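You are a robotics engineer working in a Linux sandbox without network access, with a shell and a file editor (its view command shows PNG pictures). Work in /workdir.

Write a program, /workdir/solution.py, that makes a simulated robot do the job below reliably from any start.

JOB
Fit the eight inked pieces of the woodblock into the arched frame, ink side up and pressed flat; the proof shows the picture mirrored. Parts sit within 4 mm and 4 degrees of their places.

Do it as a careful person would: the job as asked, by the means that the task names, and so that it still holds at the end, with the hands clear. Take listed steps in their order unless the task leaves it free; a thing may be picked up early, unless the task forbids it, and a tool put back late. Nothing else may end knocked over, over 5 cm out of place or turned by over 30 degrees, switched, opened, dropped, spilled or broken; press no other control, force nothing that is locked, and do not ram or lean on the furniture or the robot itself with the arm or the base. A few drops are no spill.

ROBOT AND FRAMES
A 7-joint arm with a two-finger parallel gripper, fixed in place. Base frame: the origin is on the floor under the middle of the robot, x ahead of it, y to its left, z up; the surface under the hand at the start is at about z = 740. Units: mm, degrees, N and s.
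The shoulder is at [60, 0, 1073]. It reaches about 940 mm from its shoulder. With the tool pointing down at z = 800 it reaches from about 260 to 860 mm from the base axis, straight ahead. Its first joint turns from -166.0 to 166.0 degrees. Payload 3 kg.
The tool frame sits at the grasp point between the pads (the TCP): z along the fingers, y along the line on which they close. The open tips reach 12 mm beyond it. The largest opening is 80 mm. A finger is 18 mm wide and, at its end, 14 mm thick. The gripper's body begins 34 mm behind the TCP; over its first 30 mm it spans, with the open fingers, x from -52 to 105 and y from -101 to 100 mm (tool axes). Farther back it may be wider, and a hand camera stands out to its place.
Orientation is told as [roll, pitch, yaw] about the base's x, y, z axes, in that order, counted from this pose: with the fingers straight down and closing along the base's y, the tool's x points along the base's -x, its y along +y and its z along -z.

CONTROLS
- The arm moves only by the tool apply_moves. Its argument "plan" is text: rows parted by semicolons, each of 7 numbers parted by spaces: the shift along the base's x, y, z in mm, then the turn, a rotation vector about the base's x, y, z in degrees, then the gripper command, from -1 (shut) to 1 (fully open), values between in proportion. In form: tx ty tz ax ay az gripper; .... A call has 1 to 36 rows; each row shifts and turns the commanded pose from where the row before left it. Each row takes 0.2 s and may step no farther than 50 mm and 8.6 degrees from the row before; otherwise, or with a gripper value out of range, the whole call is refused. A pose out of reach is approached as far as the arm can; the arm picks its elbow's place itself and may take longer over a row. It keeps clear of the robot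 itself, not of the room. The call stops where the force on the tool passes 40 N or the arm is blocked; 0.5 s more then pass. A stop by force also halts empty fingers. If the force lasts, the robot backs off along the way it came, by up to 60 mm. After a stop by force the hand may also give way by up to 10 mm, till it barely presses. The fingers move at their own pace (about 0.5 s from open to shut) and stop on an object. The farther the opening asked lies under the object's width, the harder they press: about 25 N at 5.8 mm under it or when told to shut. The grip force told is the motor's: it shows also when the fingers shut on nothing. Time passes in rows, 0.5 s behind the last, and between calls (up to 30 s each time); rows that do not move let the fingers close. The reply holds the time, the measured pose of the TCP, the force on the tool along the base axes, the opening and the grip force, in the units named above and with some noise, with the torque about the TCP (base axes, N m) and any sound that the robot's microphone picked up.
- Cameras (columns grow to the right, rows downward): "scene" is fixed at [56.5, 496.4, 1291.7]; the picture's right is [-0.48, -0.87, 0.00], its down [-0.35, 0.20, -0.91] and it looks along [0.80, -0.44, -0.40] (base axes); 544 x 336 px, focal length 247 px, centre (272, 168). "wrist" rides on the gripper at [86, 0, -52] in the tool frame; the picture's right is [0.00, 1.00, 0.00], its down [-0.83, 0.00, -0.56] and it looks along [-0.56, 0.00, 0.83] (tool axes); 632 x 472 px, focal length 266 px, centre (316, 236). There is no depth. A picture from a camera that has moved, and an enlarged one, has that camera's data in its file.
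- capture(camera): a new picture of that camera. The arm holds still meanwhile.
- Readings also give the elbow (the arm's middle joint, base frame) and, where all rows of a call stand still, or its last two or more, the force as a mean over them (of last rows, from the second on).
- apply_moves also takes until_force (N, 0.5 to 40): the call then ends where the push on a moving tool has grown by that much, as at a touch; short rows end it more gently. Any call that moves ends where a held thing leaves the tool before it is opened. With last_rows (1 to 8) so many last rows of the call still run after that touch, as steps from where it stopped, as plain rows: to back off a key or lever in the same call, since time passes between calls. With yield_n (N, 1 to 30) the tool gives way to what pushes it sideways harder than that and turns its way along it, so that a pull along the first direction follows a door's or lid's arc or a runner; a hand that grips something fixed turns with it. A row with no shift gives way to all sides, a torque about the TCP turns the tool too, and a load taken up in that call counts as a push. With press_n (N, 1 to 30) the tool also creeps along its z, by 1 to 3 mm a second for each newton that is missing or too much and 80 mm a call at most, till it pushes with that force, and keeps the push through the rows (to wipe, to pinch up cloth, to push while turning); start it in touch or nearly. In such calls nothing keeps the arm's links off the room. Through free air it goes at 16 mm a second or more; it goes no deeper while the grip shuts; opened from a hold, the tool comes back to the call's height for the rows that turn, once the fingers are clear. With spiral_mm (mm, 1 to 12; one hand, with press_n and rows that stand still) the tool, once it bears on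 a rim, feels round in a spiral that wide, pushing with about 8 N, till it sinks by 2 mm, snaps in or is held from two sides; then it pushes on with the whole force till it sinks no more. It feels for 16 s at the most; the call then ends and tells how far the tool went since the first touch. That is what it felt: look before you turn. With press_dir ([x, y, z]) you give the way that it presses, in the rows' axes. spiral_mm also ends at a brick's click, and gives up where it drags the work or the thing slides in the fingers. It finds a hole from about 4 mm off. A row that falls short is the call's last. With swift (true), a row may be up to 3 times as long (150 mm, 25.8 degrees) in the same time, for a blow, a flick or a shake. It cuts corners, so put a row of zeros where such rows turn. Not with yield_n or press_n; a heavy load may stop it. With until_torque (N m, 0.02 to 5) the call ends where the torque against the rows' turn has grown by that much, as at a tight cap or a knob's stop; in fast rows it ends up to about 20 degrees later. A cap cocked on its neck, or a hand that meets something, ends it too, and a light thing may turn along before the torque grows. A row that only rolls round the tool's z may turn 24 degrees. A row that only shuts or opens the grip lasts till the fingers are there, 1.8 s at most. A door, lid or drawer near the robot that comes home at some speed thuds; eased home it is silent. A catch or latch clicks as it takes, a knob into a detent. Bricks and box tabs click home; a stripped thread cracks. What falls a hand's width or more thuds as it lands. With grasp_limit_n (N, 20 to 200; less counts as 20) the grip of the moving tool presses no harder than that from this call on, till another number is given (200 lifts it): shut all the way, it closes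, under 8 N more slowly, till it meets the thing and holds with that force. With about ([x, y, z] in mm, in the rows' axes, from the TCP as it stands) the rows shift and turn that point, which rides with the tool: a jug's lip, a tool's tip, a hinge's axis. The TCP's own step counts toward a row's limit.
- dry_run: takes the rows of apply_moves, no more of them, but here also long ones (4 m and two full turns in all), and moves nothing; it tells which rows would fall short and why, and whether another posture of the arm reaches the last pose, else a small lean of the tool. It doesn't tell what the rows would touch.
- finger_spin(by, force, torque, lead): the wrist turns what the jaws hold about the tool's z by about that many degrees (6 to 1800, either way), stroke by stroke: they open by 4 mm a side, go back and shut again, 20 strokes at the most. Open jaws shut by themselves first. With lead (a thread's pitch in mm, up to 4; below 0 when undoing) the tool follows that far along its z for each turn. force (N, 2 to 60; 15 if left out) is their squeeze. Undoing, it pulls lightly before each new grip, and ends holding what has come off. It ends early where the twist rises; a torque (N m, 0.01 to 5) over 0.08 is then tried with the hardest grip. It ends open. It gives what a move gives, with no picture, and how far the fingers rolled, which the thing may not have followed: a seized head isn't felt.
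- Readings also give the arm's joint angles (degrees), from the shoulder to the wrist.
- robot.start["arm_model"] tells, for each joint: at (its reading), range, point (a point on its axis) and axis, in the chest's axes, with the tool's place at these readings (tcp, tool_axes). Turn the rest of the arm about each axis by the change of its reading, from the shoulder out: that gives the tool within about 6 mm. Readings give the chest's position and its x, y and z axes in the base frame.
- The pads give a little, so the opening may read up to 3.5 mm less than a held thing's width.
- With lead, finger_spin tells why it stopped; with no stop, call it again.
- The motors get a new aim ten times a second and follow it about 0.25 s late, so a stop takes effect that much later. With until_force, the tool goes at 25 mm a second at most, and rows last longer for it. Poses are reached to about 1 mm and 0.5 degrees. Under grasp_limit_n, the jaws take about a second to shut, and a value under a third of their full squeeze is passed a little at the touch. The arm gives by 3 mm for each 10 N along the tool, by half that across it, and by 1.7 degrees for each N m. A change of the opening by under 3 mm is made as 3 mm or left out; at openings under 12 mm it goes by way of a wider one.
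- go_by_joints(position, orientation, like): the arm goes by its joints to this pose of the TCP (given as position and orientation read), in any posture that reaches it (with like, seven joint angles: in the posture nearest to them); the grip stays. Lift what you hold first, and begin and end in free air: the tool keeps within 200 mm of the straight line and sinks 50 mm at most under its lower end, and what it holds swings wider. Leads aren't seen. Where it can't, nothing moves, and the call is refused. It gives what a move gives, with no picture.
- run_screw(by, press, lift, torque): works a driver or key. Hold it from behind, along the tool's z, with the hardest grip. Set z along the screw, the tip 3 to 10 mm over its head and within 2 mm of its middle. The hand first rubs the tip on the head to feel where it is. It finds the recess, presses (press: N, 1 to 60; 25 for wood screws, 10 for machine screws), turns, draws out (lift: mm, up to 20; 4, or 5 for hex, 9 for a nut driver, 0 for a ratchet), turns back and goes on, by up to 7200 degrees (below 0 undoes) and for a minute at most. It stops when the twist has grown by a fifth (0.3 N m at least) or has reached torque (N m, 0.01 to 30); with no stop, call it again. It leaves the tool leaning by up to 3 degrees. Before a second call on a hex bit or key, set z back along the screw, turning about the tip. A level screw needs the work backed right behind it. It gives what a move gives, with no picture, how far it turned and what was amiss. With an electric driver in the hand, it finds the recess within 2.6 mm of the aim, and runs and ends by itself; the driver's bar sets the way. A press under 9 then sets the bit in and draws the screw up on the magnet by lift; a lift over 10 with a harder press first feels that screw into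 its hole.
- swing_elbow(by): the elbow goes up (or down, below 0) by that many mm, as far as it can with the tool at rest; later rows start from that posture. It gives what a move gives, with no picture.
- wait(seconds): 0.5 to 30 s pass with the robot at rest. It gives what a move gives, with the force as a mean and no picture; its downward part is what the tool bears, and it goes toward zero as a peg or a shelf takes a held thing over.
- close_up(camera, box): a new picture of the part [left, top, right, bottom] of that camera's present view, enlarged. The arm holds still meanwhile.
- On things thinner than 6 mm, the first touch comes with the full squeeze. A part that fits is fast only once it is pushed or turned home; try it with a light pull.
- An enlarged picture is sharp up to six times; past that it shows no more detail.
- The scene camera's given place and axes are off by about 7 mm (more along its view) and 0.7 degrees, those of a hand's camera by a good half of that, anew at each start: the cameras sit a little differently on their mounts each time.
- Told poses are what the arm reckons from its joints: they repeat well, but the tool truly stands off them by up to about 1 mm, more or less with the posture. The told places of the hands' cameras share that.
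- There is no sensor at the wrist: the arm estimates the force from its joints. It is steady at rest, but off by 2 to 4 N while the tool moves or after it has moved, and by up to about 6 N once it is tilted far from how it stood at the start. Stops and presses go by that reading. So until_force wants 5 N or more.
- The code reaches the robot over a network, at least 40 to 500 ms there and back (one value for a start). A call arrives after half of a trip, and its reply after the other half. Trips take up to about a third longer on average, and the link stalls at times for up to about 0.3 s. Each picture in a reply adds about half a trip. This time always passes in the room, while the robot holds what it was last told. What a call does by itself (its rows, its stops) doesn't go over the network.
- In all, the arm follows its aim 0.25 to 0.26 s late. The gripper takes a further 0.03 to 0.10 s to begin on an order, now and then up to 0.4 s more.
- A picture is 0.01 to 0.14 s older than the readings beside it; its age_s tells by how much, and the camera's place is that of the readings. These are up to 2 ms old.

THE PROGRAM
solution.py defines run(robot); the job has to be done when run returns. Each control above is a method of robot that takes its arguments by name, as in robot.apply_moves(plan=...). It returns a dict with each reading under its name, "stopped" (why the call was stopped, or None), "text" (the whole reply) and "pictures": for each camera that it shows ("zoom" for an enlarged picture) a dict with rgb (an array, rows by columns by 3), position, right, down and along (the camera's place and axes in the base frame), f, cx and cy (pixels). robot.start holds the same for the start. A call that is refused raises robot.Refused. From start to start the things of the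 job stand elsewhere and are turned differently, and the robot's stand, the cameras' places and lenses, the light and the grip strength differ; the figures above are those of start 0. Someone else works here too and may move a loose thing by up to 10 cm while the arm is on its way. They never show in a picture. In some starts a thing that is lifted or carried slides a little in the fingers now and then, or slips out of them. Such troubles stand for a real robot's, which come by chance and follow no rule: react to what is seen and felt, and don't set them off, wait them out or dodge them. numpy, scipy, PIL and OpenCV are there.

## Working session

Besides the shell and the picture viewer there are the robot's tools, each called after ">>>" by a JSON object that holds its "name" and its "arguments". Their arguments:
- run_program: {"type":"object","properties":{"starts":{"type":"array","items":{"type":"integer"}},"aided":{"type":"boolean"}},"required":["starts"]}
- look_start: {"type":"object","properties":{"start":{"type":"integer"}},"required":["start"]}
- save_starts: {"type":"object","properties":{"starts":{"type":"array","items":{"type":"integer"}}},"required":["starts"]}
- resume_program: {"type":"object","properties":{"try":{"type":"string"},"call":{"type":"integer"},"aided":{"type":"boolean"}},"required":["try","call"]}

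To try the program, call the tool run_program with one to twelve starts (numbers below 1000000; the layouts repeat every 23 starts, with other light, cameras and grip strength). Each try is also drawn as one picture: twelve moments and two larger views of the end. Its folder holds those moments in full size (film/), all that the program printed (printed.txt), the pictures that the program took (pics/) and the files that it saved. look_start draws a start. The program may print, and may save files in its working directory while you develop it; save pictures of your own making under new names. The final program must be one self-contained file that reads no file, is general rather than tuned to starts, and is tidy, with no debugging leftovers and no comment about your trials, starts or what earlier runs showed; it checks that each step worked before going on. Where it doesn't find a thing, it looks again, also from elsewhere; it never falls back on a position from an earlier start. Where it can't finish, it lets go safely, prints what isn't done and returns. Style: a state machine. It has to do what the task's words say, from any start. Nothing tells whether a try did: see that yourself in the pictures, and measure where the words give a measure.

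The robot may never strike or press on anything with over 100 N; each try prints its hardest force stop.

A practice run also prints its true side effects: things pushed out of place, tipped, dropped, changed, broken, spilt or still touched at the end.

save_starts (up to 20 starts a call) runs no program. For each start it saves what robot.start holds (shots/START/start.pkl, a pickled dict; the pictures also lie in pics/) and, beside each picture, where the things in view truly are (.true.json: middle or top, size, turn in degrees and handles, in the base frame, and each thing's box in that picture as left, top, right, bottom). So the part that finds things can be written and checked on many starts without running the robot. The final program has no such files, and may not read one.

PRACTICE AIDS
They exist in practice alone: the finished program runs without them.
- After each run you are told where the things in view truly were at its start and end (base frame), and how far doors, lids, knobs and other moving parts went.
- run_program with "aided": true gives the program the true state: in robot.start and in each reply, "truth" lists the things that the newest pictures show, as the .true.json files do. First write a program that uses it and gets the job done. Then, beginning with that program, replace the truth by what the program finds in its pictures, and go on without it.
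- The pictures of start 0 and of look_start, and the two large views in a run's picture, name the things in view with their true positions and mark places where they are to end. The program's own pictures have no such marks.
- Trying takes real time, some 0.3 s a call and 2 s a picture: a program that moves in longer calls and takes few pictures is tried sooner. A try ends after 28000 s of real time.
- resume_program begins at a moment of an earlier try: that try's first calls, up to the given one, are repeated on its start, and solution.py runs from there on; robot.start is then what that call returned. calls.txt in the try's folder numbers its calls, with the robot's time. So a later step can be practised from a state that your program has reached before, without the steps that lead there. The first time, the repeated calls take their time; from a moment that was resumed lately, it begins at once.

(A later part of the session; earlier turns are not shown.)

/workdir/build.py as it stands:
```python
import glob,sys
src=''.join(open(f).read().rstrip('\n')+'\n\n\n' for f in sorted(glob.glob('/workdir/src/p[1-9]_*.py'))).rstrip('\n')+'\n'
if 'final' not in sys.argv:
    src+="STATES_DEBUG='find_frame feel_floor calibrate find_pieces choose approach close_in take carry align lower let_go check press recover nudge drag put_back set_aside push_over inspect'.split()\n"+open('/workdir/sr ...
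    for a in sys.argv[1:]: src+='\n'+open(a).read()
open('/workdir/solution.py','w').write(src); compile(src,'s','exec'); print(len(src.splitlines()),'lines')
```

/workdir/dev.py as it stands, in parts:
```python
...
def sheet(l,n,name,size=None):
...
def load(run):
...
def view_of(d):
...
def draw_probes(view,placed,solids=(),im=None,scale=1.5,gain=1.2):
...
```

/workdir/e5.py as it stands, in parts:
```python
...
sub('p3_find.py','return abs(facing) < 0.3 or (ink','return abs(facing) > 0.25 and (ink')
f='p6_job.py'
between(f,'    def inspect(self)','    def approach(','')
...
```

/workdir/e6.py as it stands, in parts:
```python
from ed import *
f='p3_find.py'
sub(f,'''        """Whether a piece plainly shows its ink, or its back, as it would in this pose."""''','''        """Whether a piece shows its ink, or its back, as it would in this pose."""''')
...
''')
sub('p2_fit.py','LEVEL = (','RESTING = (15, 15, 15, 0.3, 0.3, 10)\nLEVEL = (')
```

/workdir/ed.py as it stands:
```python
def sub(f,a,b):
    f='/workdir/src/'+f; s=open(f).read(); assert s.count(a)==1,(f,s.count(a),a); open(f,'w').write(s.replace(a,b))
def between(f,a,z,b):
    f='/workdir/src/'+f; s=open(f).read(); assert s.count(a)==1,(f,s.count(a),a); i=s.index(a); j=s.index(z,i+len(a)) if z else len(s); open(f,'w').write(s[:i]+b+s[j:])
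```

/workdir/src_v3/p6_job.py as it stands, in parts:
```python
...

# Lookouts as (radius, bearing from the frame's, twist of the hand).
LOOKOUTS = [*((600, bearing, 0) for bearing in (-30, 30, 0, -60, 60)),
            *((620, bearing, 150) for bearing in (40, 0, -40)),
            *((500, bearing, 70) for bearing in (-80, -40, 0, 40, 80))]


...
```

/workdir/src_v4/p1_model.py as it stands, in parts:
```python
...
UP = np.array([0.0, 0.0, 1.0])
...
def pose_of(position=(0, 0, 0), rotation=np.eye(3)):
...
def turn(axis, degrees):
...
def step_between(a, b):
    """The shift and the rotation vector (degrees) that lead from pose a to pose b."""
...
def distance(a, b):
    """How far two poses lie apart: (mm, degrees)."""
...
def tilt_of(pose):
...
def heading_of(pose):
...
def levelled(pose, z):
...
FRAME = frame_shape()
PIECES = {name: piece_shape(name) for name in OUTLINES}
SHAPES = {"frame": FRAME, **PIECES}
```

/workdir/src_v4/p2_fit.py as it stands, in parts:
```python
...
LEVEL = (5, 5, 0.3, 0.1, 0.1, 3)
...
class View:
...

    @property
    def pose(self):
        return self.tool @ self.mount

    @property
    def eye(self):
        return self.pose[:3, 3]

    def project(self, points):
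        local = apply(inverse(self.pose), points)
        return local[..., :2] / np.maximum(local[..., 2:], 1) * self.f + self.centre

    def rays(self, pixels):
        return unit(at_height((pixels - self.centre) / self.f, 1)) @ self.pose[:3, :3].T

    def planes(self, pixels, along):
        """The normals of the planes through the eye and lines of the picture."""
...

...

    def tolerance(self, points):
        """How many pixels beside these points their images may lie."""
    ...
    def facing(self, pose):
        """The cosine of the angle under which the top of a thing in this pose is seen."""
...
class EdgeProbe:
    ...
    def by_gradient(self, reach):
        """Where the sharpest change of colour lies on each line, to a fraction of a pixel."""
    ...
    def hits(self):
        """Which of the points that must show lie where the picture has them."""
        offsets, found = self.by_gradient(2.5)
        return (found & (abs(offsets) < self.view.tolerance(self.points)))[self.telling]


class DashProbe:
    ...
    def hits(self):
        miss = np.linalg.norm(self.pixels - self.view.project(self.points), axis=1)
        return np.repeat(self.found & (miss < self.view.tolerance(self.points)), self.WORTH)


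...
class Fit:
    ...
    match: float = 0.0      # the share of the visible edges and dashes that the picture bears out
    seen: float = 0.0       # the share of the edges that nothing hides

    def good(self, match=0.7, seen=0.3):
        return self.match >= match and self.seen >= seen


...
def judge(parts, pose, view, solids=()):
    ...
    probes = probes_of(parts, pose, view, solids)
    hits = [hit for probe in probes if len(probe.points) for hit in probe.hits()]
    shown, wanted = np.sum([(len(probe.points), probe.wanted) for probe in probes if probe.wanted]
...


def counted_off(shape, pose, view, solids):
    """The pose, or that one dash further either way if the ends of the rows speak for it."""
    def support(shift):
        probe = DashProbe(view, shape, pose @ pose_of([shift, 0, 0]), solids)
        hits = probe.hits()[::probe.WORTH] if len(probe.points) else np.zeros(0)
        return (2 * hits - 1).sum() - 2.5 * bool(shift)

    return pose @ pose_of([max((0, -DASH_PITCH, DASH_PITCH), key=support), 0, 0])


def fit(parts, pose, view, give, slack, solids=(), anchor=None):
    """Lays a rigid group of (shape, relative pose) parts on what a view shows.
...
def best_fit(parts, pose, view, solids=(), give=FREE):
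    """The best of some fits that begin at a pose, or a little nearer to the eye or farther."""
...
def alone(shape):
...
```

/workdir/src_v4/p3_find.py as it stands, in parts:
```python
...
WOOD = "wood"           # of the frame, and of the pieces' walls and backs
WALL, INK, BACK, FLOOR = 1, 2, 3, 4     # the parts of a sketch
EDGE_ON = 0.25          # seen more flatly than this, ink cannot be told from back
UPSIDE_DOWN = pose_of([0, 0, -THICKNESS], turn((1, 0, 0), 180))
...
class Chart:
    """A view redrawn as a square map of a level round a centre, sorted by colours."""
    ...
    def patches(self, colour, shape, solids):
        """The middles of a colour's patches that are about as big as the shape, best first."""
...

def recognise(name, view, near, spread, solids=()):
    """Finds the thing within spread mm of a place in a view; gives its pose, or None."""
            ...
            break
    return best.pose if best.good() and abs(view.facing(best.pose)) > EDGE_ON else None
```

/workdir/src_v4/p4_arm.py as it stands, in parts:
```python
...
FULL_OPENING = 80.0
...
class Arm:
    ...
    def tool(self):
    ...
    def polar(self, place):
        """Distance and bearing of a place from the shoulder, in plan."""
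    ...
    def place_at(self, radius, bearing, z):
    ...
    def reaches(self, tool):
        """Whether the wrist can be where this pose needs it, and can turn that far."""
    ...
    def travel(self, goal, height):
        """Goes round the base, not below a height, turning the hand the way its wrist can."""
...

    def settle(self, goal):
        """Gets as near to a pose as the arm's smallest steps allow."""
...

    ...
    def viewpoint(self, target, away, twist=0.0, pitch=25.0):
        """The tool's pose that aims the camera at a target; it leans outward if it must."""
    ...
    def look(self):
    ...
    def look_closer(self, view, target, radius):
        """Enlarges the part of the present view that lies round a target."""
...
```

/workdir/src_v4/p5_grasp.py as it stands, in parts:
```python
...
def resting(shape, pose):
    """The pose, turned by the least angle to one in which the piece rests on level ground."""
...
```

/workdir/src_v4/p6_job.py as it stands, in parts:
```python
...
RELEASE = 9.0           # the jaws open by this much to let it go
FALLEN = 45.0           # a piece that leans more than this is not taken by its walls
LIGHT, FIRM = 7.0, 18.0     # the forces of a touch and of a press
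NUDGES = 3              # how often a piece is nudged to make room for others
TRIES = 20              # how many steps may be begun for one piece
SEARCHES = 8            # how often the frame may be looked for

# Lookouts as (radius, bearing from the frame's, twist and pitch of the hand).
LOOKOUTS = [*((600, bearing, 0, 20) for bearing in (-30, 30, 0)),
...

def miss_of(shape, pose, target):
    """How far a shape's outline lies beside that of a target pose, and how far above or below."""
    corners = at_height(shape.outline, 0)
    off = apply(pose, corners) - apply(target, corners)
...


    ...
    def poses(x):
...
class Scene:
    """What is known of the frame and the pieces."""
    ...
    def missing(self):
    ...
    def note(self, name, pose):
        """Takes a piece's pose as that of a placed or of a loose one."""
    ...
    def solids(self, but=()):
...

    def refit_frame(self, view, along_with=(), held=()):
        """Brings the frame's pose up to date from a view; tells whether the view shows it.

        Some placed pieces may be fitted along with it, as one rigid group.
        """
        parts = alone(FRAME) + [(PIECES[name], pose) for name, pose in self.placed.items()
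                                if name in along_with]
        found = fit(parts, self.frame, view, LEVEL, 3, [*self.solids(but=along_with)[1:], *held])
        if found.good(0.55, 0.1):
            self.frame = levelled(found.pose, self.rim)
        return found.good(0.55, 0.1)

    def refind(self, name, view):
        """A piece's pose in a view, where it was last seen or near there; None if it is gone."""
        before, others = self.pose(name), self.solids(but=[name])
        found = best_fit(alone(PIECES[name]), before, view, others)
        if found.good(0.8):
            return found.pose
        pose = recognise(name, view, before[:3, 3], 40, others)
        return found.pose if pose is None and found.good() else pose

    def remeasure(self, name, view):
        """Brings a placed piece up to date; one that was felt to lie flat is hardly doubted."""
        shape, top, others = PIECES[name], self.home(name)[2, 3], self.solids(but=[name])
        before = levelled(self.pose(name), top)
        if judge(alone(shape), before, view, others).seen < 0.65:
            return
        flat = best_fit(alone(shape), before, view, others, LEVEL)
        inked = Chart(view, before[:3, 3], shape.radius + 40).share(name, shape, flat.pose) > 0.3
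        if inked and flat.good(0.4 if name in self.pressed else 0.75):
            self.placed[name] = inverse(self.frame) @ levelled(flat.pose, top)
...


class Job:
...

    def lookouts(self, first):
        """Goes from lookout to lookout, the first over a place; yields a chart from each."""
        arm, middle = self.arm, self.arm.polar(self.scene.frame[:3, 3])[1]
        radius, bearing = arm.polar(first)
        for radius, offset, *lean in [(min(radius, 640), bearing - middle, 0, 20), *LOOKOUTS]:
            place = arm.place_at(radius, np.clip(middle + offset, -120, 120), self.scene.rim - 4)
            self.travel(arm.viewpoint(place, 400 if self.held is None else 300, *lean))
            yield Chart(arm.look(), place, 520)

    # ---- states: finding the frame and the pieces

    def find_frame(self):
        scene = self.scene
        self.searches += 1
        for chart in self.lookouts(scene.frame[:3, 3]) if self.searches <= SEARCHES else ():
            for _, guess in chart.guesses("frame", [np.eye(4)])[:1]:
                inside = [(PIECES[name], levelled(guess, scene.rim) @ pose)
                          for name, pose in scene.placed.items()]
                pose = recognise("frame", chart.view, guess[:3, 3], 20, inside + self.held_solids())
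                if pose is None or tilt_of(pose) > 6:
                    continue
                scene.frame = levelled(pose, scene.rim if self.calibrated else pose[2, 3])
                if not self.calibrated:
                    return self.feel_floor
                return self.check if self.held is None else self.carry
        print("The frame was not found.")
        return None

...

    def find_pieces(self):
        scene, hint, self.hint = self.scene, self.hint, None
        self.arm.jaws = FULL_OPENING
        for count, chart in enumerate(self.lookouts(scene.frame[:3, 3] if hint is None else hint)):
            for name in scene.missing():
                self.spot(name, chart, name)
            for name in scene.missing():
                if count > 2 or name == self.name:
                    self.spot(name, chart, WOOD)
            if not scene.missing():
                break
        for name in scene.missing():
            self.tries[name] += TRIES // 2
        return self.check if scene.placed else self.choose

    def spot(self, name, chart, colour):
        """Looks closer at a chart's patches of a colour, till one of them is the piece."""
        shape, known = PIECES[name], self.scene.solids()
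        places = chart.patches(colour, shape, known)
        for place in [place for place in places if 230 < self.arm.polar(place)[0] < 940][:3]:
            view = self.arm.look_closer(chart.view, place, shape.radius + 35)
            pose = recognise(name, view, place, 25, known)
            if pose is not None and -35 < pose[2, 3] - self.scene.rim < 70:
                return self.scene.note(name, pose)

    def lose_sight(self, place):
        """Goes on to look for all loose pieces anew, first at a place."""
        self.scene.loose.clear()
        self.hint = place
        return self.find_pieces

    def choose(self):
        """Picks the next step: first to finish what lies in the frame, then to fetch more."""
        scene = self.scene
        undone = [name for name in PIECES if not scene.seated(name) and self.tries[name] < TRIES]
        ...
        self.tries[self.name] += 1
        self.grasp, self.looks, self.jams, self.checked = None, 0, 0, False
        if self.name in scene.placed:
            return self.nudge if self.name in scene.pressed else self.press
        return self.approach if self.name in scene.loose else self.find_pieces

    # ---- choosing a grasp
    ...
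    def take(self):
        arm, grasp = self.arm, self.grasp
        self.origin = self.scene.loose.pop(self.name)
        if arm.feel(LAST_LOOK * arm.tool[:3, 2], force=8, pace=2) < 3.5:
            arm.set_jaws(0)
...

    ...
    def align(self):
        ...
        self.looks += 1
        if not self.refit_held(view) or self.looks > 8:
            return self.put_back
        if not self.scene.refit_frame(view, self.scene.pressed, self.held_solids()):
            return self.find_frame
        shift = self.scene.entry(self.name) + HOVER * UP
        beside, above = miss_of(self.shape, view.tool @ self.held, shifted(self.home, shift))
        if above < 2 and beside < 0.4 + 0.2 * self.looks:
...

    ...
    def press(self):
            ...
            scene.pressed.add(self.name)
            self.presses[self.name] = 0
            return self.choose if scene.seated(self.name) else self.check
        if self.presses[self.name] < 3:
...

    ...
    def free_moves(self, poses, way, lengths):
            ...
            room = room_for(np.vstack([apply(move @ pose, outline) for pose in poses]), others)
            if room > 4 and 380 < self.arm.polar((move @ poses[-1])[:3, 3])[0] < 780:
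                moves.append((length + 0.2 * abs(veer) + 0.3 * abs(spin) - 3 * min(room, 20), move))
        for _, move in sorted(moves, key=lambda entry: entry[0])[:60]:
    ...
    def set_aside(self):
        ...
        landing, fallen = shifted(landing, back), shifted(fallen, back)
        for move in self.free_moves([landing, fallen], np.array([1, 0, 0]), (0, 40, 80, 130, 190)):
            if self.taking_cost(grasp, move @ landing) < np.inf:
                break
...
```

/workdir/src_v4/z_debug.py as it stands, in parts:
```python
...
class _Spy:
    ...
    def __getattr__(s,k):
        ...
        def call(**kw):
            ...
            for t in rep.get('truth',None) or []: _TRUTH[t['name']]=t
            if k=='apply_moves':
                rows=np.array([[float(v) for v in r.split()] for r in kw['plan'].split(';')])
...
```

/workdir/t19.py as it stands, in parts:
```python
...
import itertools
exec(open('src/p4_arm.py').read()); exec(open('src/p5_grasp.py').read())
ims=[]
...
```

```bash
cd /workdir && python - <<'E'
from ed import *
# ---- fitting
sub('p2_fit.py','''    seen: float = 0.0       # the share of the edges that nothing hides
''','''    seen: float = 0.0       # the share of the edges that nothing hides
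    support: float = 0.0    # like match, but also of the faint edges, which need not show
''')
sub('p2_fit.py','''        """Which of the points that must show lie where the picture has them."""
        offsets, found = self.by_gradient(2.5)
        return (found & (abs(offsets) < self.view.tolerance(self.points)))[self.telling]
''','''        """Rows of (the picture has the point where it should be, the point must show)."""
        offsets, found = self.by_gradient(2.5)
        return np.c_[found & (abs(offsets) < self.view.tolerance(self.points)), self.telling]
''')
sub('p2_fit.py','''        return np.repeat(self.found & (miss < self.view.tolerance(self.points)), self.WORTH)
''','''        hits = self.found & (miss < self.view.tolerance(self.points))
        return np.repeat(np.c_[hits, np.ones_like(hits)], self.WORTH, axis=0)
''')
between('p2_fit.py','''    hits = [hit for probe in probes''','\n\ndef counted_off','''    rows = [probe.hits() for probe in probes if len(probe.points)]
    hits, telling = np.vstack([(False, True), *rows]).T
    shown, wanted = np.sum([(len(probe.points), probe.wanted) for probe in probes if probe.wanted]
                           + [(0, 1)], axis=0)
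    return Fit(pose, hits[telling].mean(), shown / wanted, hits.mean())
''')
sub('p2_fit.py','probe.hits()[::probe.WORTH] if','probe.hits()[::probe.WORTH, 0] if')
sub('p2_fit.py','def support(shift):','def votes(shift):')
sub('p2_fit.py','DASH_PITCH), key=support)','DASH_PITCH), key=votes)')
# ---- finding
sub('p3_find.py','''EDGE_ON = 0.25 ''','''FALLEN = 45.0           # a piece that leans more than this is not taken by its walls
EDGE_ON = 0.25 ''')
sub('p6_job.py','''FALLEN = 45.0           # a piece that leans more than this is not taken by its walls
''','')
sub('p3_find.py','''def recognise(name''','''def believable(found):
    """Whether a fit may be acted on; fallen pieces are more easily mistaken."""
    return found.good(0.7 if tilt_of(found.pose) < FALLEN else 0.8)


def recognise(name''')
sub('p3_find.py','''    return best.pose if best.good() and abs(view.facing(best.pose)) > EDGE_ON else None''','''    return best.pose if believable(best) else None''')
# ---- arm
sub('p4_arm.py','''    def settle(self, goal):''','''    @property
    def wound_up(self):
        """Whether the upper arm has turned far about itself, as it may near the base."""
        return abs(self.reading["joint angles"][2]) > 70

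    def unwind(self):
        """Takes up the posture with the upper arm straight; the tool stays where it is."""
        like = list(self.reading["joint angles"])
        like[:3], like[4] = (self.polar(self.tool[:3, 3])[1], 10, 0), 0
        try:
            self.reading = self.robot.go_by_joints(position=self.reading["position"], like=like,
                                                   orientation=self.reading["orientation"])
        except self.robot.Refused as reason:
            print(f"The arm keeps its posture: {reason}")

    def settle(self, goal):''')
# ---- job
between('p6_job.py','# Lookouts as','\n\ndef miss_of','''# Lookouts as (radius, bearing from the frame's, twist of the hand).
LOOKOUTS = [*((600, bearing, 0) for bearing in (-30, 30, 0, -60, 60)),
            *((620, bearing, 150) for bearing in (40, 0, -40)),
            *((500, bearing, 70) for bearing in (-80, -40, 0, 40, 80))]
''')
between('p6_job.py','    def refit_frame(self','    def remeasure','''    def refit_frame(self, view, along_with=(), held=()):
        """Brings the frame's pose up to date from a view; tells whether the view shows it.

        Its close-set edges are easily taken for each other, so several fits compete. The
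        best is refined along with some placed pieces, as one rigid group.
        """
        others = [*self.solids()[1:], *held]
        starts = ((0, 0, 3), (-2.5, 0, 3), (2.5, 0, 3), (0, -2.5, 3), (0, 2.5, 3), (0, 0, 12))
        found = max((fit(alone(FRAME), self.frame @ pose_of([x, y, 0]), view, LEVEL, slack, others,
                         anchor=self.frame) for x, y, slack in starts), key=lambda f: f.support)
        if along_with:
            parts = alone(FRAME) + [(PIECES[name], self.placed[name]) for name in along_with]
            group = fit(parts, found.pose, view, LEVEL, 2, [*self.solids(along_with)[1:], *held])
            found = group if group.good(0.65, 0.1) else found
        if found.good(0.55, 0.1):
            self.frame = levelled(found.pose, self.rim)
        return found.good(0.55, 0.1)

    def refind(self, name, view):
        """A piece's pose in a view, where it was last seen or near there; None if it is gone."""
        before, others = self.pose(name), self.solids(but=[name])
        found = best_fit(alone(PIECES[name]), before, view, others)
        if found.good(0.8):
            return found.pose
        pose = recognise(name, view, before[:3, 3], 40, others)
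        if pose is None:
            return found.pose if believable(found) else None
        return pose if abs(view.facing(pose)) > EDGE_ON else None

''')
between('p6_job.py','    def lookouts(self, first):','            for _, guess in chart.guesses','''    def lookouts(self, first):
        """A round of (place, distance, twist, pitch) lookouts that begins over a place."""
        arm, middle = self.arm, self.arm.polar(self.scene.frame[:3, 3])[1]
        radius, bearing = arm.polar(first)
        return [(arm.place_at(radius, np.clip(middle + offset, -120, 120), self.scene.rim - 4),
                 400 if self.held is None else 300, twist, 20)
                for radius, offset, twist in [(min(radius, 640), bearing - middle, 0), *LOOKOUTS]]

    def side_lookouts(self, pose):
        """The lookouts that face a piece that stands on its side."""
        arm, place = self.arm, pose[:3, 3]
        twist = np.degrees(np.arctan2(pose[1, 2], pose[0, 2])) - arm.polar(place)[1]
        both = [(place, 300, twist + flip, 0) for flip in (180, 0)]
        return [lookout for lookout in both if arm.reaches(arm.viewpoint(*lookout))]

    def chart_from(self, lookout):
        self.travel(self.arm.viewpoint(*lookout))
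        return Chart(self.arm.look(), lookout[0], 520)

    # ---- states: finding the frame and the pieces

    def find_frame(self):
        scene = self.scene
        self.searches += 1
        for lookout in self.lookouts(scene.frame[:3, 3]) if self.searches <= SEARCHES else ():
            chart = self.chart_from(lookout)
''')
between('p6_job.py','    def find_pieces(self):','    def lose_sight','''    def find_pieces(self):
        """Looks for the missing pieces by their ink, and after a while by their bare wood too."""
        scene, hint, self.hint = self.scene, self.hint, None
        self.arm.jaws = FULL_OPENING
        lookouts = self.lookouts(scene.frame[:3, 3] if hint is None else hint)
        glimpsed, visits = set(), 0
        while lookouts and scene.missing():
            chart, visits = self.chart_from(lookouts.pop(0)), visits + 1
            searches = [(name, name) for name in scene.missing()]
            searches += [(name, WOOD) for name in scene.missing()
                         if visits > 3 or name == self.name or name in glimpsed]
            for name, colour in searches:
                pose = self.spot(name, chart, colour) if name in scene.missing() else None
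                if pose is not None and abs(chart.view.facing(pose)) > EDGE_ON:
                    scene.note(name, pose)
                elif pose is not None and name not in glimpsed:
                    glimpsed.add(name)
                    lookouts[:0] = self.side_lookouts(pose)
        for name in scene.missing():
            self.tries[name] += TRIES // 2
        return self.check if scene.placed else self.choose

    def spot(self, name, chart, colour):
        """Looks closer at a chart's patches of a colour; gives the piece's pose if one is it."""
        shape, known = PIECES[name], self.scene.solids()
        places = chart.patches(colour, shape, known)
        for place in [place for place in places if 230 < self.arm.polar(place)[0] < 940][:3]:
            view = self.arm.look_closer(chart.view, place, shape.radius + 35)
            pose = recognise(name, view, place, 25, known)
            if pose is not None and -35 < pose[2, 3] - self.scene.rim < 70:
                return pose
        return None

''')
sub('p6_job.py','''        self.grasp, self.looks, self.jams, self.checked = None, 0, 0, False
''','''        self.grasp, self.looks, self.jams, self.checked = None, 0, 0, False
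        if self.arm.wound_up:
            self.travel(self.arm.viewpoint(*self.lookouts(scene.frame[:3, 3])[0]))
            self.arm.unwind()
''')
sub('p6_job.py','''        if not self.refit_held(view) or self.looks > 8:
            return self.put_back
        if not self.scene.refit_frame(view, self.scene.pressed, self.held_solids()):
            return self.find_frame
''','''        if not self.refit_held(view) or self.looks > 8:
            return self.put_back
        if not self.scene.refit_frame(view, sorted(self.scene.pressed), self.held_solids()):
            self.jams += 1
            return self.find_frame if self.jams < 3 else self.put_back
''')
sub('p6_job.py','''            self.presses[self.name] = 0
            return self.choose if''','''            self.presses[self.name] = self.searches = 0
            return self.choose if''')
sub('p6_job.py','SEARCHES = 8            # how often the frame may be looked for','SEARCHES = 10           # how often the frame may be looked for while no piece goes in')
sub('p6_job.py','''        for move in self.free_moves([landing, fallen], np.array([1, 0, 0]), (0, 40, 80, 130, 190)):
''','''        # Where it lay askew, or would not go over before, the ground is uneven.
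        tries, askew = self.tries[self.name], distance(self.origin, level)[1] > 2.5
        lengths = (50, 90, 140, 190) if askew or tries > 4 else (0, 50, 90, 140, 190)
        for move in self.free_moves([landing, fallen], turn(UP, 100 * tries)[:, 0], lengths):
''')
sub('p6_job.py','''        arm, grasp = self.arm, self.grasp
        way = resting(self.shape, self.origin)[:3, :3] @ grasp.way
''','''        arm, grasp, level = self.arm, self.grasp, resting(self.shape, self.origin)
        way = level[:3, :3] @ grasp.way
''')
sub('p6_job.py','''            if room > 4 and 380 < self.arm.polar((move @ poses[-1])[:3, 3])[0] < 780:
''','''            place = (move @ poses[-1])[:3, 3]
            near = np.linalg.norm(place - self.scene.frame[:3, 3]) < 480
            if room > 4 and near and 400 < self.arm.polar(place)[0] < 780:
''')
sub('z_debug.py','''            if k=='apply_moves':''','''            if k=='go_by_joints': _say('     UNWIND',kw['like'],'->',rep['joint angles'],rep['stopped']); _EV.append('unwind')
            if k=='apply_moves':''')
E
cat > t45.py <<'E'
from dev import *
from multiprocessing import Pool
# replays refit_frame on the views of align and check
def one(run):
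    log,V=load(run[5:]); out=[]
    for i,d in enumerate(V):
        if not d['state'] or d['state'][0] not in('align','check'): continue
        fs=[f for f in d['fits'] if f['parts'][0][0]=='frame']
        if not fs: continue
        f=fs[0]; v=view_of(d); sc=Scene(f['init']); sc.placed={n:p for n,p in f['parts'][1:]}; t=time.process_time()
        ok=sc.refit_frame(v,sorted(sc.placed),[(SHAPES[n],p) for n,p in f['solids']])
        out.append((run[5:],i,d['state'],ok,f['match'],step_between(levelled(f['pose'],sc.rim),sc.frame)[[0,1,5]],time.process_time()-t))
    return out
if __name__=='__main__':
    with Pool(2) as P: R=sum(P.map(one,sorted(sum([glob.glob('runs/%s_start*'%r) for r in sys.argv[1:]],[])),1),[])
    print(len(R),'time %.2f'%np.mean([r[6] for r in R]),'change pct',np.percentile([np.linalg.norm(r[5][:2]) for r in R],(50,90,97)))
    for r in R:
        if not r[3] or np.linalg.norm(r[5][:2])>.6: print(*r[:4],'%.2f'%r[4],r[5])
E
time python t45.py 014 015 | head -50
```

```text
488 time 0.50 change pct [0.   0.03 2.09]
014_start5 84 ('align', 'street') True 0.65 [-14.49  -0.28  -1.26]
014_start5 85 ('align', 'street') True 0.85 [ 1.21 -0.07 -0.26]
014_start51 45 ('align', 'street') True 0.62 [ 2.67 -0.98 -1.1 ]
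014_start51 46 ('align', 'street') True 0.94 [ 2.57 -0.12 -0.05]
014_start51 47 ('align', 'street') True 0.88 [ 2.06 -0.22 -0.37]
014_start51 48 ('align', 'street') True 0.94 [ 2.17 -0.11 -0.05]
015_start25 307 ('align', 'tree') True 0.56 [-0.49 -2.64  0.48]
015_start25 314 ('align', 'stepped house') True 0.76 [1.07 0.05 0.29]
015_start25 315 ('align', 'stepped house') True 0.64 [0.81 0.02 0.4 ]
015_start25 363 ('align', 'day sky') True 0.71 [-1.04  0.09  0.24]
015_start25 402 ('align', 'evening sky') True 0.44 [-1.69  1.84  1.44]
015_start25 405 ('align', 'evening sky') True 0.43 [-1.52  1.74  1.53]
015_start25 408 ('align', 'evening sky') True 0.42 [-1.48  1.73  1.46]
015_start25 411 ('align', 'evening sky') True 0.45 [0.49 1.69 1.53]
015_start25 414 ('align', 'evening sky') True 0.45 [0.5  1.71 1.55]
015_start25 417 ('align', 'evening sky') True 0.44 [0.54 1.73 1.38]
015_start25 420 ('align', 'evening sky') True 0.44 [0.55 1.61 1.44]
015_start25 423 ('align', 'evening sky') True 0.44 [0.56 1.67 1.48]
015_start28 172 ('align', 'street') True 0.83 [0.03 2.82 0.06]
015_start28 173 ('align', 'street') True 0.94 [0.06 3.23 0.05]
015_start28 174 ('align', 'street') True 0.92 [0.09 3.29 0.08]
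015_start28 175 ('align', 'street') True 1.00 [0.05 2.64 0.06]
015_start28 177 ('align', 'street') True 0.66 [0.01 2.13 0.03]
015_start28 178 ('align', 'street') True 0.66 [0.01 2.12 0.03]
015_start33 43 ('align', 'gabled house') True 0.91 [ 2.32 -0.22 -0.  ]
real	2m7.418s
user	4m7.187s
sys	0m0.748s
```

```bash
cd /workdir && cat > t46.py <<'E'
from dev import *
ims=[]
for a in sys.argv[1:]:
    run,i=a.split(':'); log,V=load(run); d=V[int(i)]; v=view_of(d)
    f=[f for f in d['fits'] if f['parts'][0][0]=='frame'][0]; t=d['truth']['arched block frame']
    S=[(SHAPES[n],p) for n,p in f['solids']]+[(SHAPES[n],f['init']@p) for n,p in f['parts'][1:]]
    print(a,'init',f['init'][:2,3],'%.1f'%heading_of(f['init']),'true',t['centre'],t['yaw'],[n for n,_ in f['parts']])
    G=[]
    for x,y,s in ((0,0,3),(-2.5,0,3),(2.5,0,3),(0,-2.5,3),(0,2.5,3),(0,0,12)):
        g=fit(alone(FRAME),f['init']@pose_of([x,y,0]),v,LEVEL,s,S,anchor=f['init']); G.append(g)
        print('   ',x,y,s,g.pose[:3,3],'%.1f m %.2f sup %.2f seen %.2f'%(heading_of(g.pose),g.match,g.support,g.seen))
    g=max(G,key=lambda g:g.support); ims.append(draw_probes(v,[(FRAME,g.pose)],S,scale=1.5,gain=1.4))
sheet(ims,2,'a.png')
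E
python t46.py 014_start5:84 014_start51:45 014_start51:48 015_start33:43
```

```text
014_start5:84 init [627.13 -48.11] -90.5 true [637.0, -50.0, 762.0] -92.0 ['frame']
    0 0 3 [635.21 -48.47 772.52] -90.5 m 0.64 sup 0.53 seen 0.39
    -2.5 0 3 [635.16 -48.12 772.58] -90.6 m 0.68 sup 0.56 seen 0.39
    2.5 0 3 [635.47 -49.73 772.22] -90.4 m 0.57 sup 0.56 seen 0.38
    0 -2.5 3 [620.72 -48.75 771.9 ] -91.8 m 0.67 sup 0.58 seen 0.50
    0 2.5 3 [634.99 -48.49 772.47] -90.3 m 0.61 sup 0.50 seen 0.41
    0 0 12 [635.56 -49.68 772.25] -90.4 m 0.60 sup 0.57 seen 0.39
014_start51:45 init [626.71 -47.76] -90.6 true [633.0, -49.0, 762.0] -91.0 ['frame']
    0 0 3 [630.23 -47.91 772.11] -90.3 m 0.61 sup 0.54 seen 0.44
    -2.5 0 3 [630.31 -47.92 772.11] -90.4 m 0.62 sup 0.55 seen 0.44
    2.5 0 3 [630.36 -48.77 771.97] -90.3 m 0.44 sup 0.46 seen 0.48
    0 -2.5 3 [630.32 -47.93 772.11] -90.4 m 0.62 sup 0.55 seen 0.44
    0 2.5 3 [630.35 -47.95 772.1 ] -90.4 m 0.61 sup 0.55 seen 0.44
    0 0 12 [632.9  -48.9  771.22] -91.4 m 0.97 sup 0.98 seen 0.39
014_start51:48 init [630.92 -48.69] -91.1 true [633.0, -49.0, 762.0] -91.0 ['frame']
    0 0 3 [631.02 -48.68 772.41] -91.4 m 0.93 sup 0.87 seen 0.39
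    -2.5 0 3 [631.73 -47.87 771.99] -90.4 m 0.68 sup 0.64 seen 0.40
    2.5 0 3 [631.2  -50.98 771.93] -90.9 m 0.62 sup 0.50 seen 0.41
    0 -2.5 3 [631.03 -48.68 772.41] -91.4 m 0.93 sup 0.87 seen 0.39
    0 2.5 3 [633.19 -48.79 771.53] -91.5 m 0.99 sup 1.00 seen 0.39
    0 0 12 [633.19 -48.79 771.53] -91.5 m 0.99 sup 1.00 seen 0.39
015_start33:43 init [619.32  36.19] -90.0 true [620.0, 36.0, 762.0] -90.0 ['frame', 'street']
    0 0 3 [620.11  36.16 771.71] -89.9 m 0.85 sup 0.72 seen 0.40
    -2.5 0 3 [620.11  36.16 771.71] -89.9 m 0.85 sup 0.72 seen 0.40
    2.5 0 3 [620.11  36.16 771.71] -89.9 m 0.85 sup 0.72 seen 0.40
    0 -2.5 3 [617.39  36.59 772.23] -89.0 m 0.39 sup 0.40 seen 0.42
    0 2.5 3 [621.51  36.07 771.56] -90.0 m 0.98 sup 0.77 seen 0.40
    0 0 12 [620.11  36.16 771.71] -89.9 m 0.85 sup 0.72 seen 0.40
```

View /workdir/v/a.png

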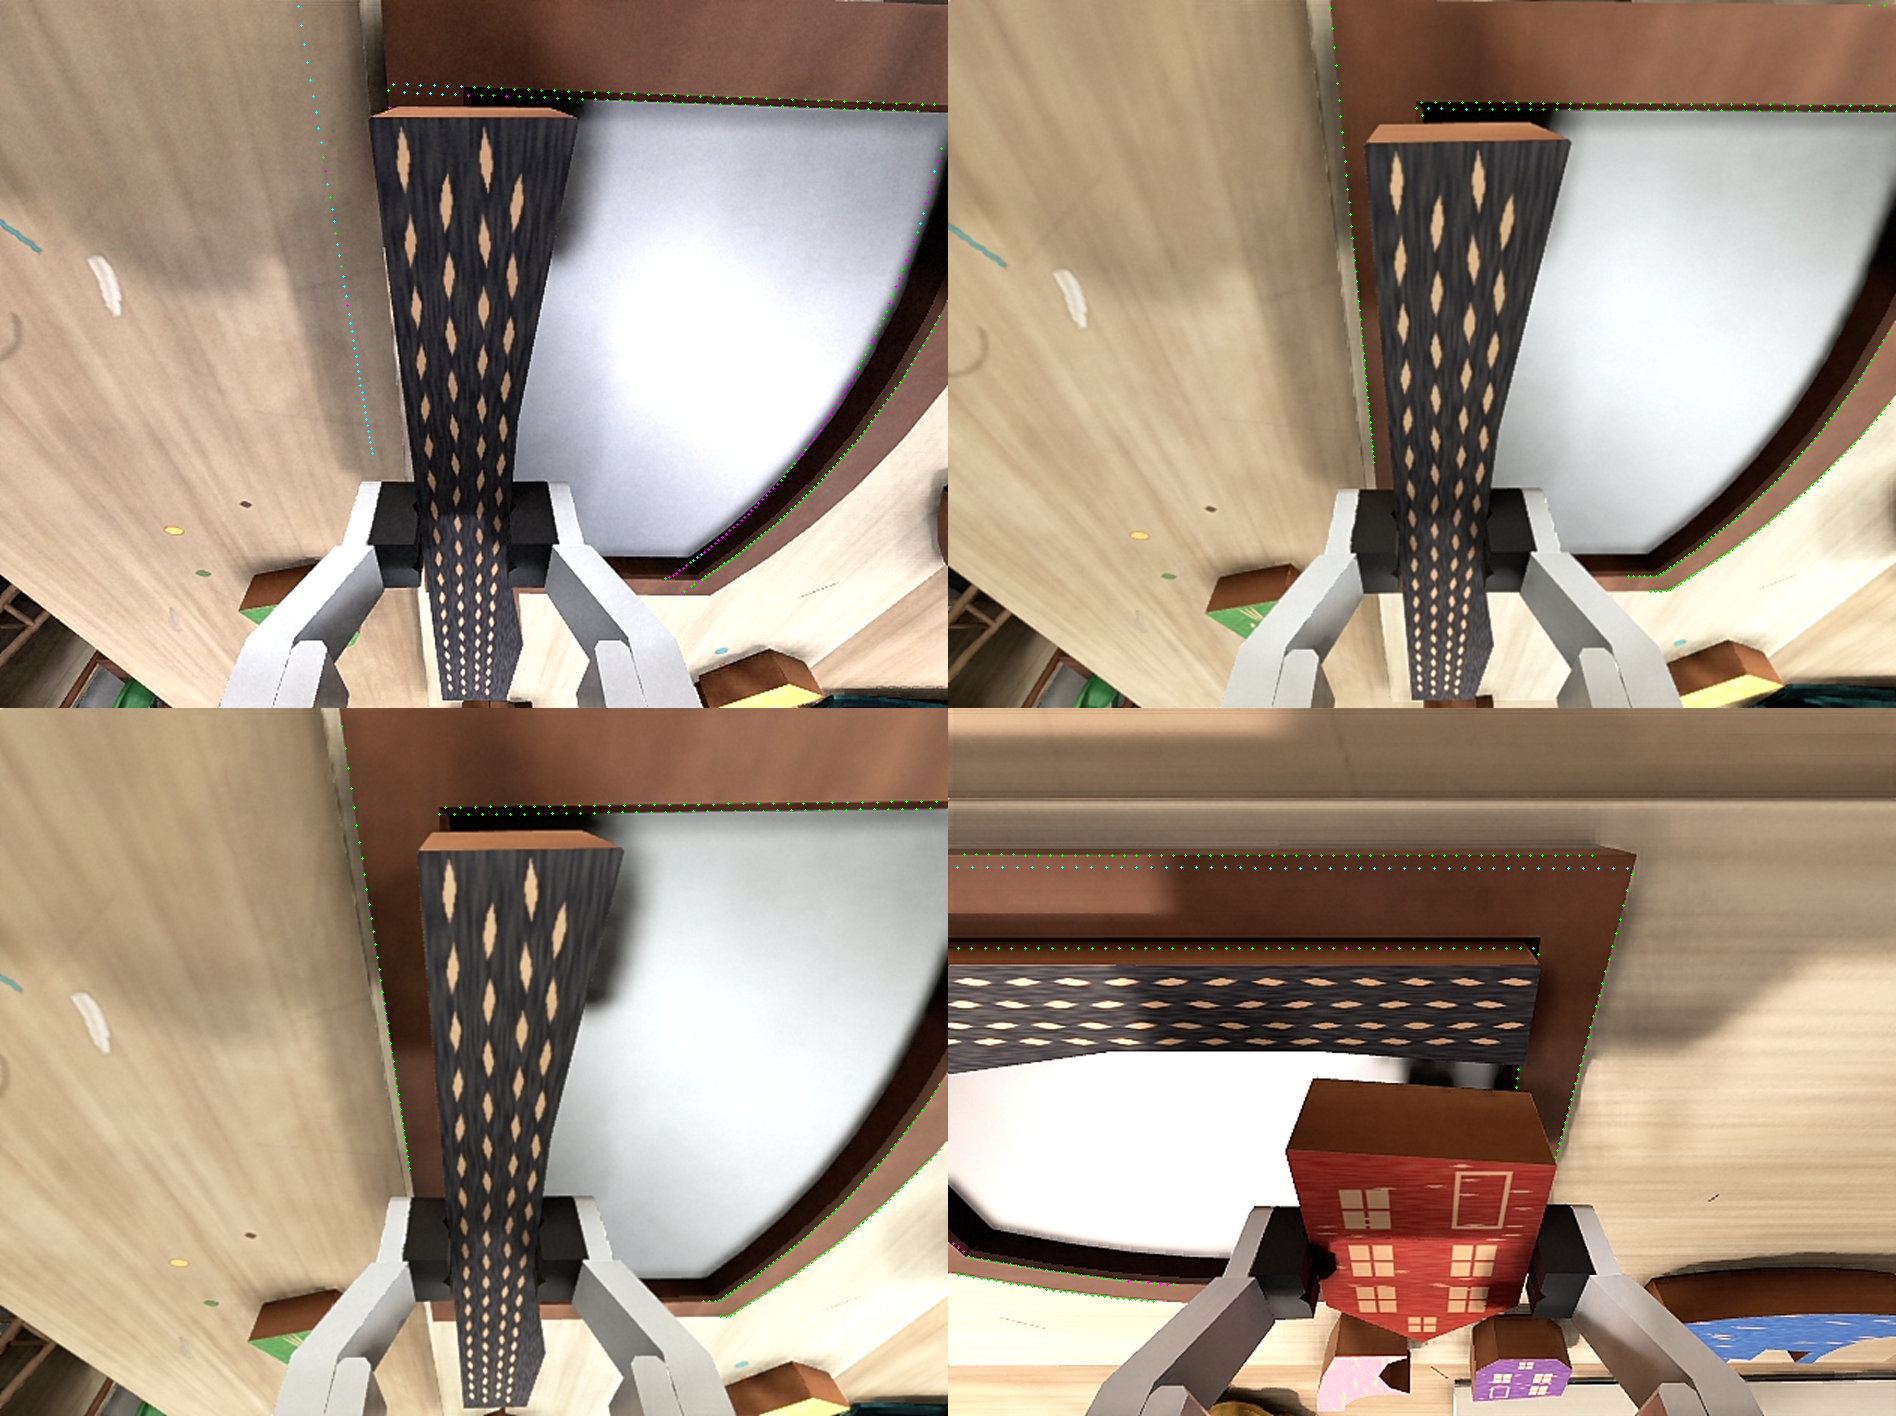

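```bash
cd /workdir && python - <<'E'
from ed import *
between('p6_job.py','    def refit_frame(self','    def refind','''    def refit_frame(self, view, along_with=(), held=()):
        """Brings the frame's pose up to date from a view; tells whether the view shows it.

        Some placed pieces may be fitted along with it, as one rigid group. Its close-set
        edges are easily taken for each other, so several fits compete.
        """
        parts = alone(FRAME) + [(PIECES[name], self.placed[name]) for name in along_with]
        others = [*self.solids(but=along_with)[1:], *held]
        starts = ((0, 0, 3), (-2.5, 0, 3), (2.5, 0, 3), (0, -2.5, 3), (0, 2.5, 3), (0, 0, 12))
        found = max((fit(parts, self.frame @ pose_of([x, y, 0]), view, LEVEL, slack, others,
                         anchor=self.frame) for x, y, slack in starts), key=lambda f: f.support)
        if found.good(0.55 if distance(found.pose, self.frame)[0] < 3 else 0.85, 0.1):
            self.frame = levelled(found.pose, self.rim)
            return True
        return bool(along_with) and self.refit_frame(view, (), held)

''')
sub('p6_job.py','        return self.check if scene.placed else self.choose\n','        return self.check\n')
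E
time python t45.py 014 015 | head -50
```

```text
488 time 0.88 change pct [0.   0.   1.73]
014_start5 84 ('align', 'street') False 0.65 [-8.08  0.36  0.07]
014_start5 85 ('align', 'street') True 0.85 [ 1.21 -0.07 -0.26]
014_start51 45 ('align', 'street') True 0.62 [ 2.67 -0.98 -1.1 ]
014_start51 46 ('align', 'street') True 0.94 [ 2.57 -0.12 -0.05]
014_start51 47 ('align', 'street') True 0.88 [ 2.06 -0.22 -0.37]
014_start51 48 ('align', 'street') True 0.94 [ 2.17 -0.11 -0.05]
015_start25 307 ('align', 'tree') True 0.56 [-0.49 -2.64  0.48]
015_start25 322 ('align', 'stepped house') True 0.64 [-0.62  0.06  0.09]
015_start25 337 ('align', 'day sky') True 0.79 [-0.06  0.81  0.09]
015_start25 402 ('align', 'evening sky') True 0.44 [-1.69  1.84  1.44]
015_start25 405 ('align', 'evening sky') True 0.43 [-1.52  1.74  1.53]
015_start25 408 ('align', 'evening sky') True 0.42 [0.03 0.7  1.58]
015_start25 411 ('align', 'evening sky') True 0.45 [0.06 0.67 1.5 ]
015_start25 414 ('align', 'evening sky') True 0.45 [0.5  1.71 1.55]
015_start25 417 ('align', 'evening sky') True 0.44 [0.   0.69 1.62]
015_start25 420 ('align', 'evening sky') True 0.44 [0.55 1.61 1.44]
015_start25 423 ('align', 'evening sky') True 0.44 [0.03 0.71 1.73]
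015_start28 172 ('align', 'street') True 0.83 [0.03 2.82 0.06]
015_start28 173 ('align', 'street') True 0.94 [0.06 3.23 0.05]
015_start28 174 ('align', 'street') True 0.92 [0.09 3.29 0.08]
015_start28 175 ('align', 'street') True 1.00 [0.05 2.64 0.06]
015_start28 177 ('align', 'street') True 0.66 [0.01 2.13 0.03]
015_start28 178 ('align', 'street') True 0.66 [0.01 2.12 0.03]
real	3m38.704s
user	7m10.891s
sys	0m0.632s
```

```bash
cd /workdir && python build.py test_drop.py
```

```text
1875 lines
```

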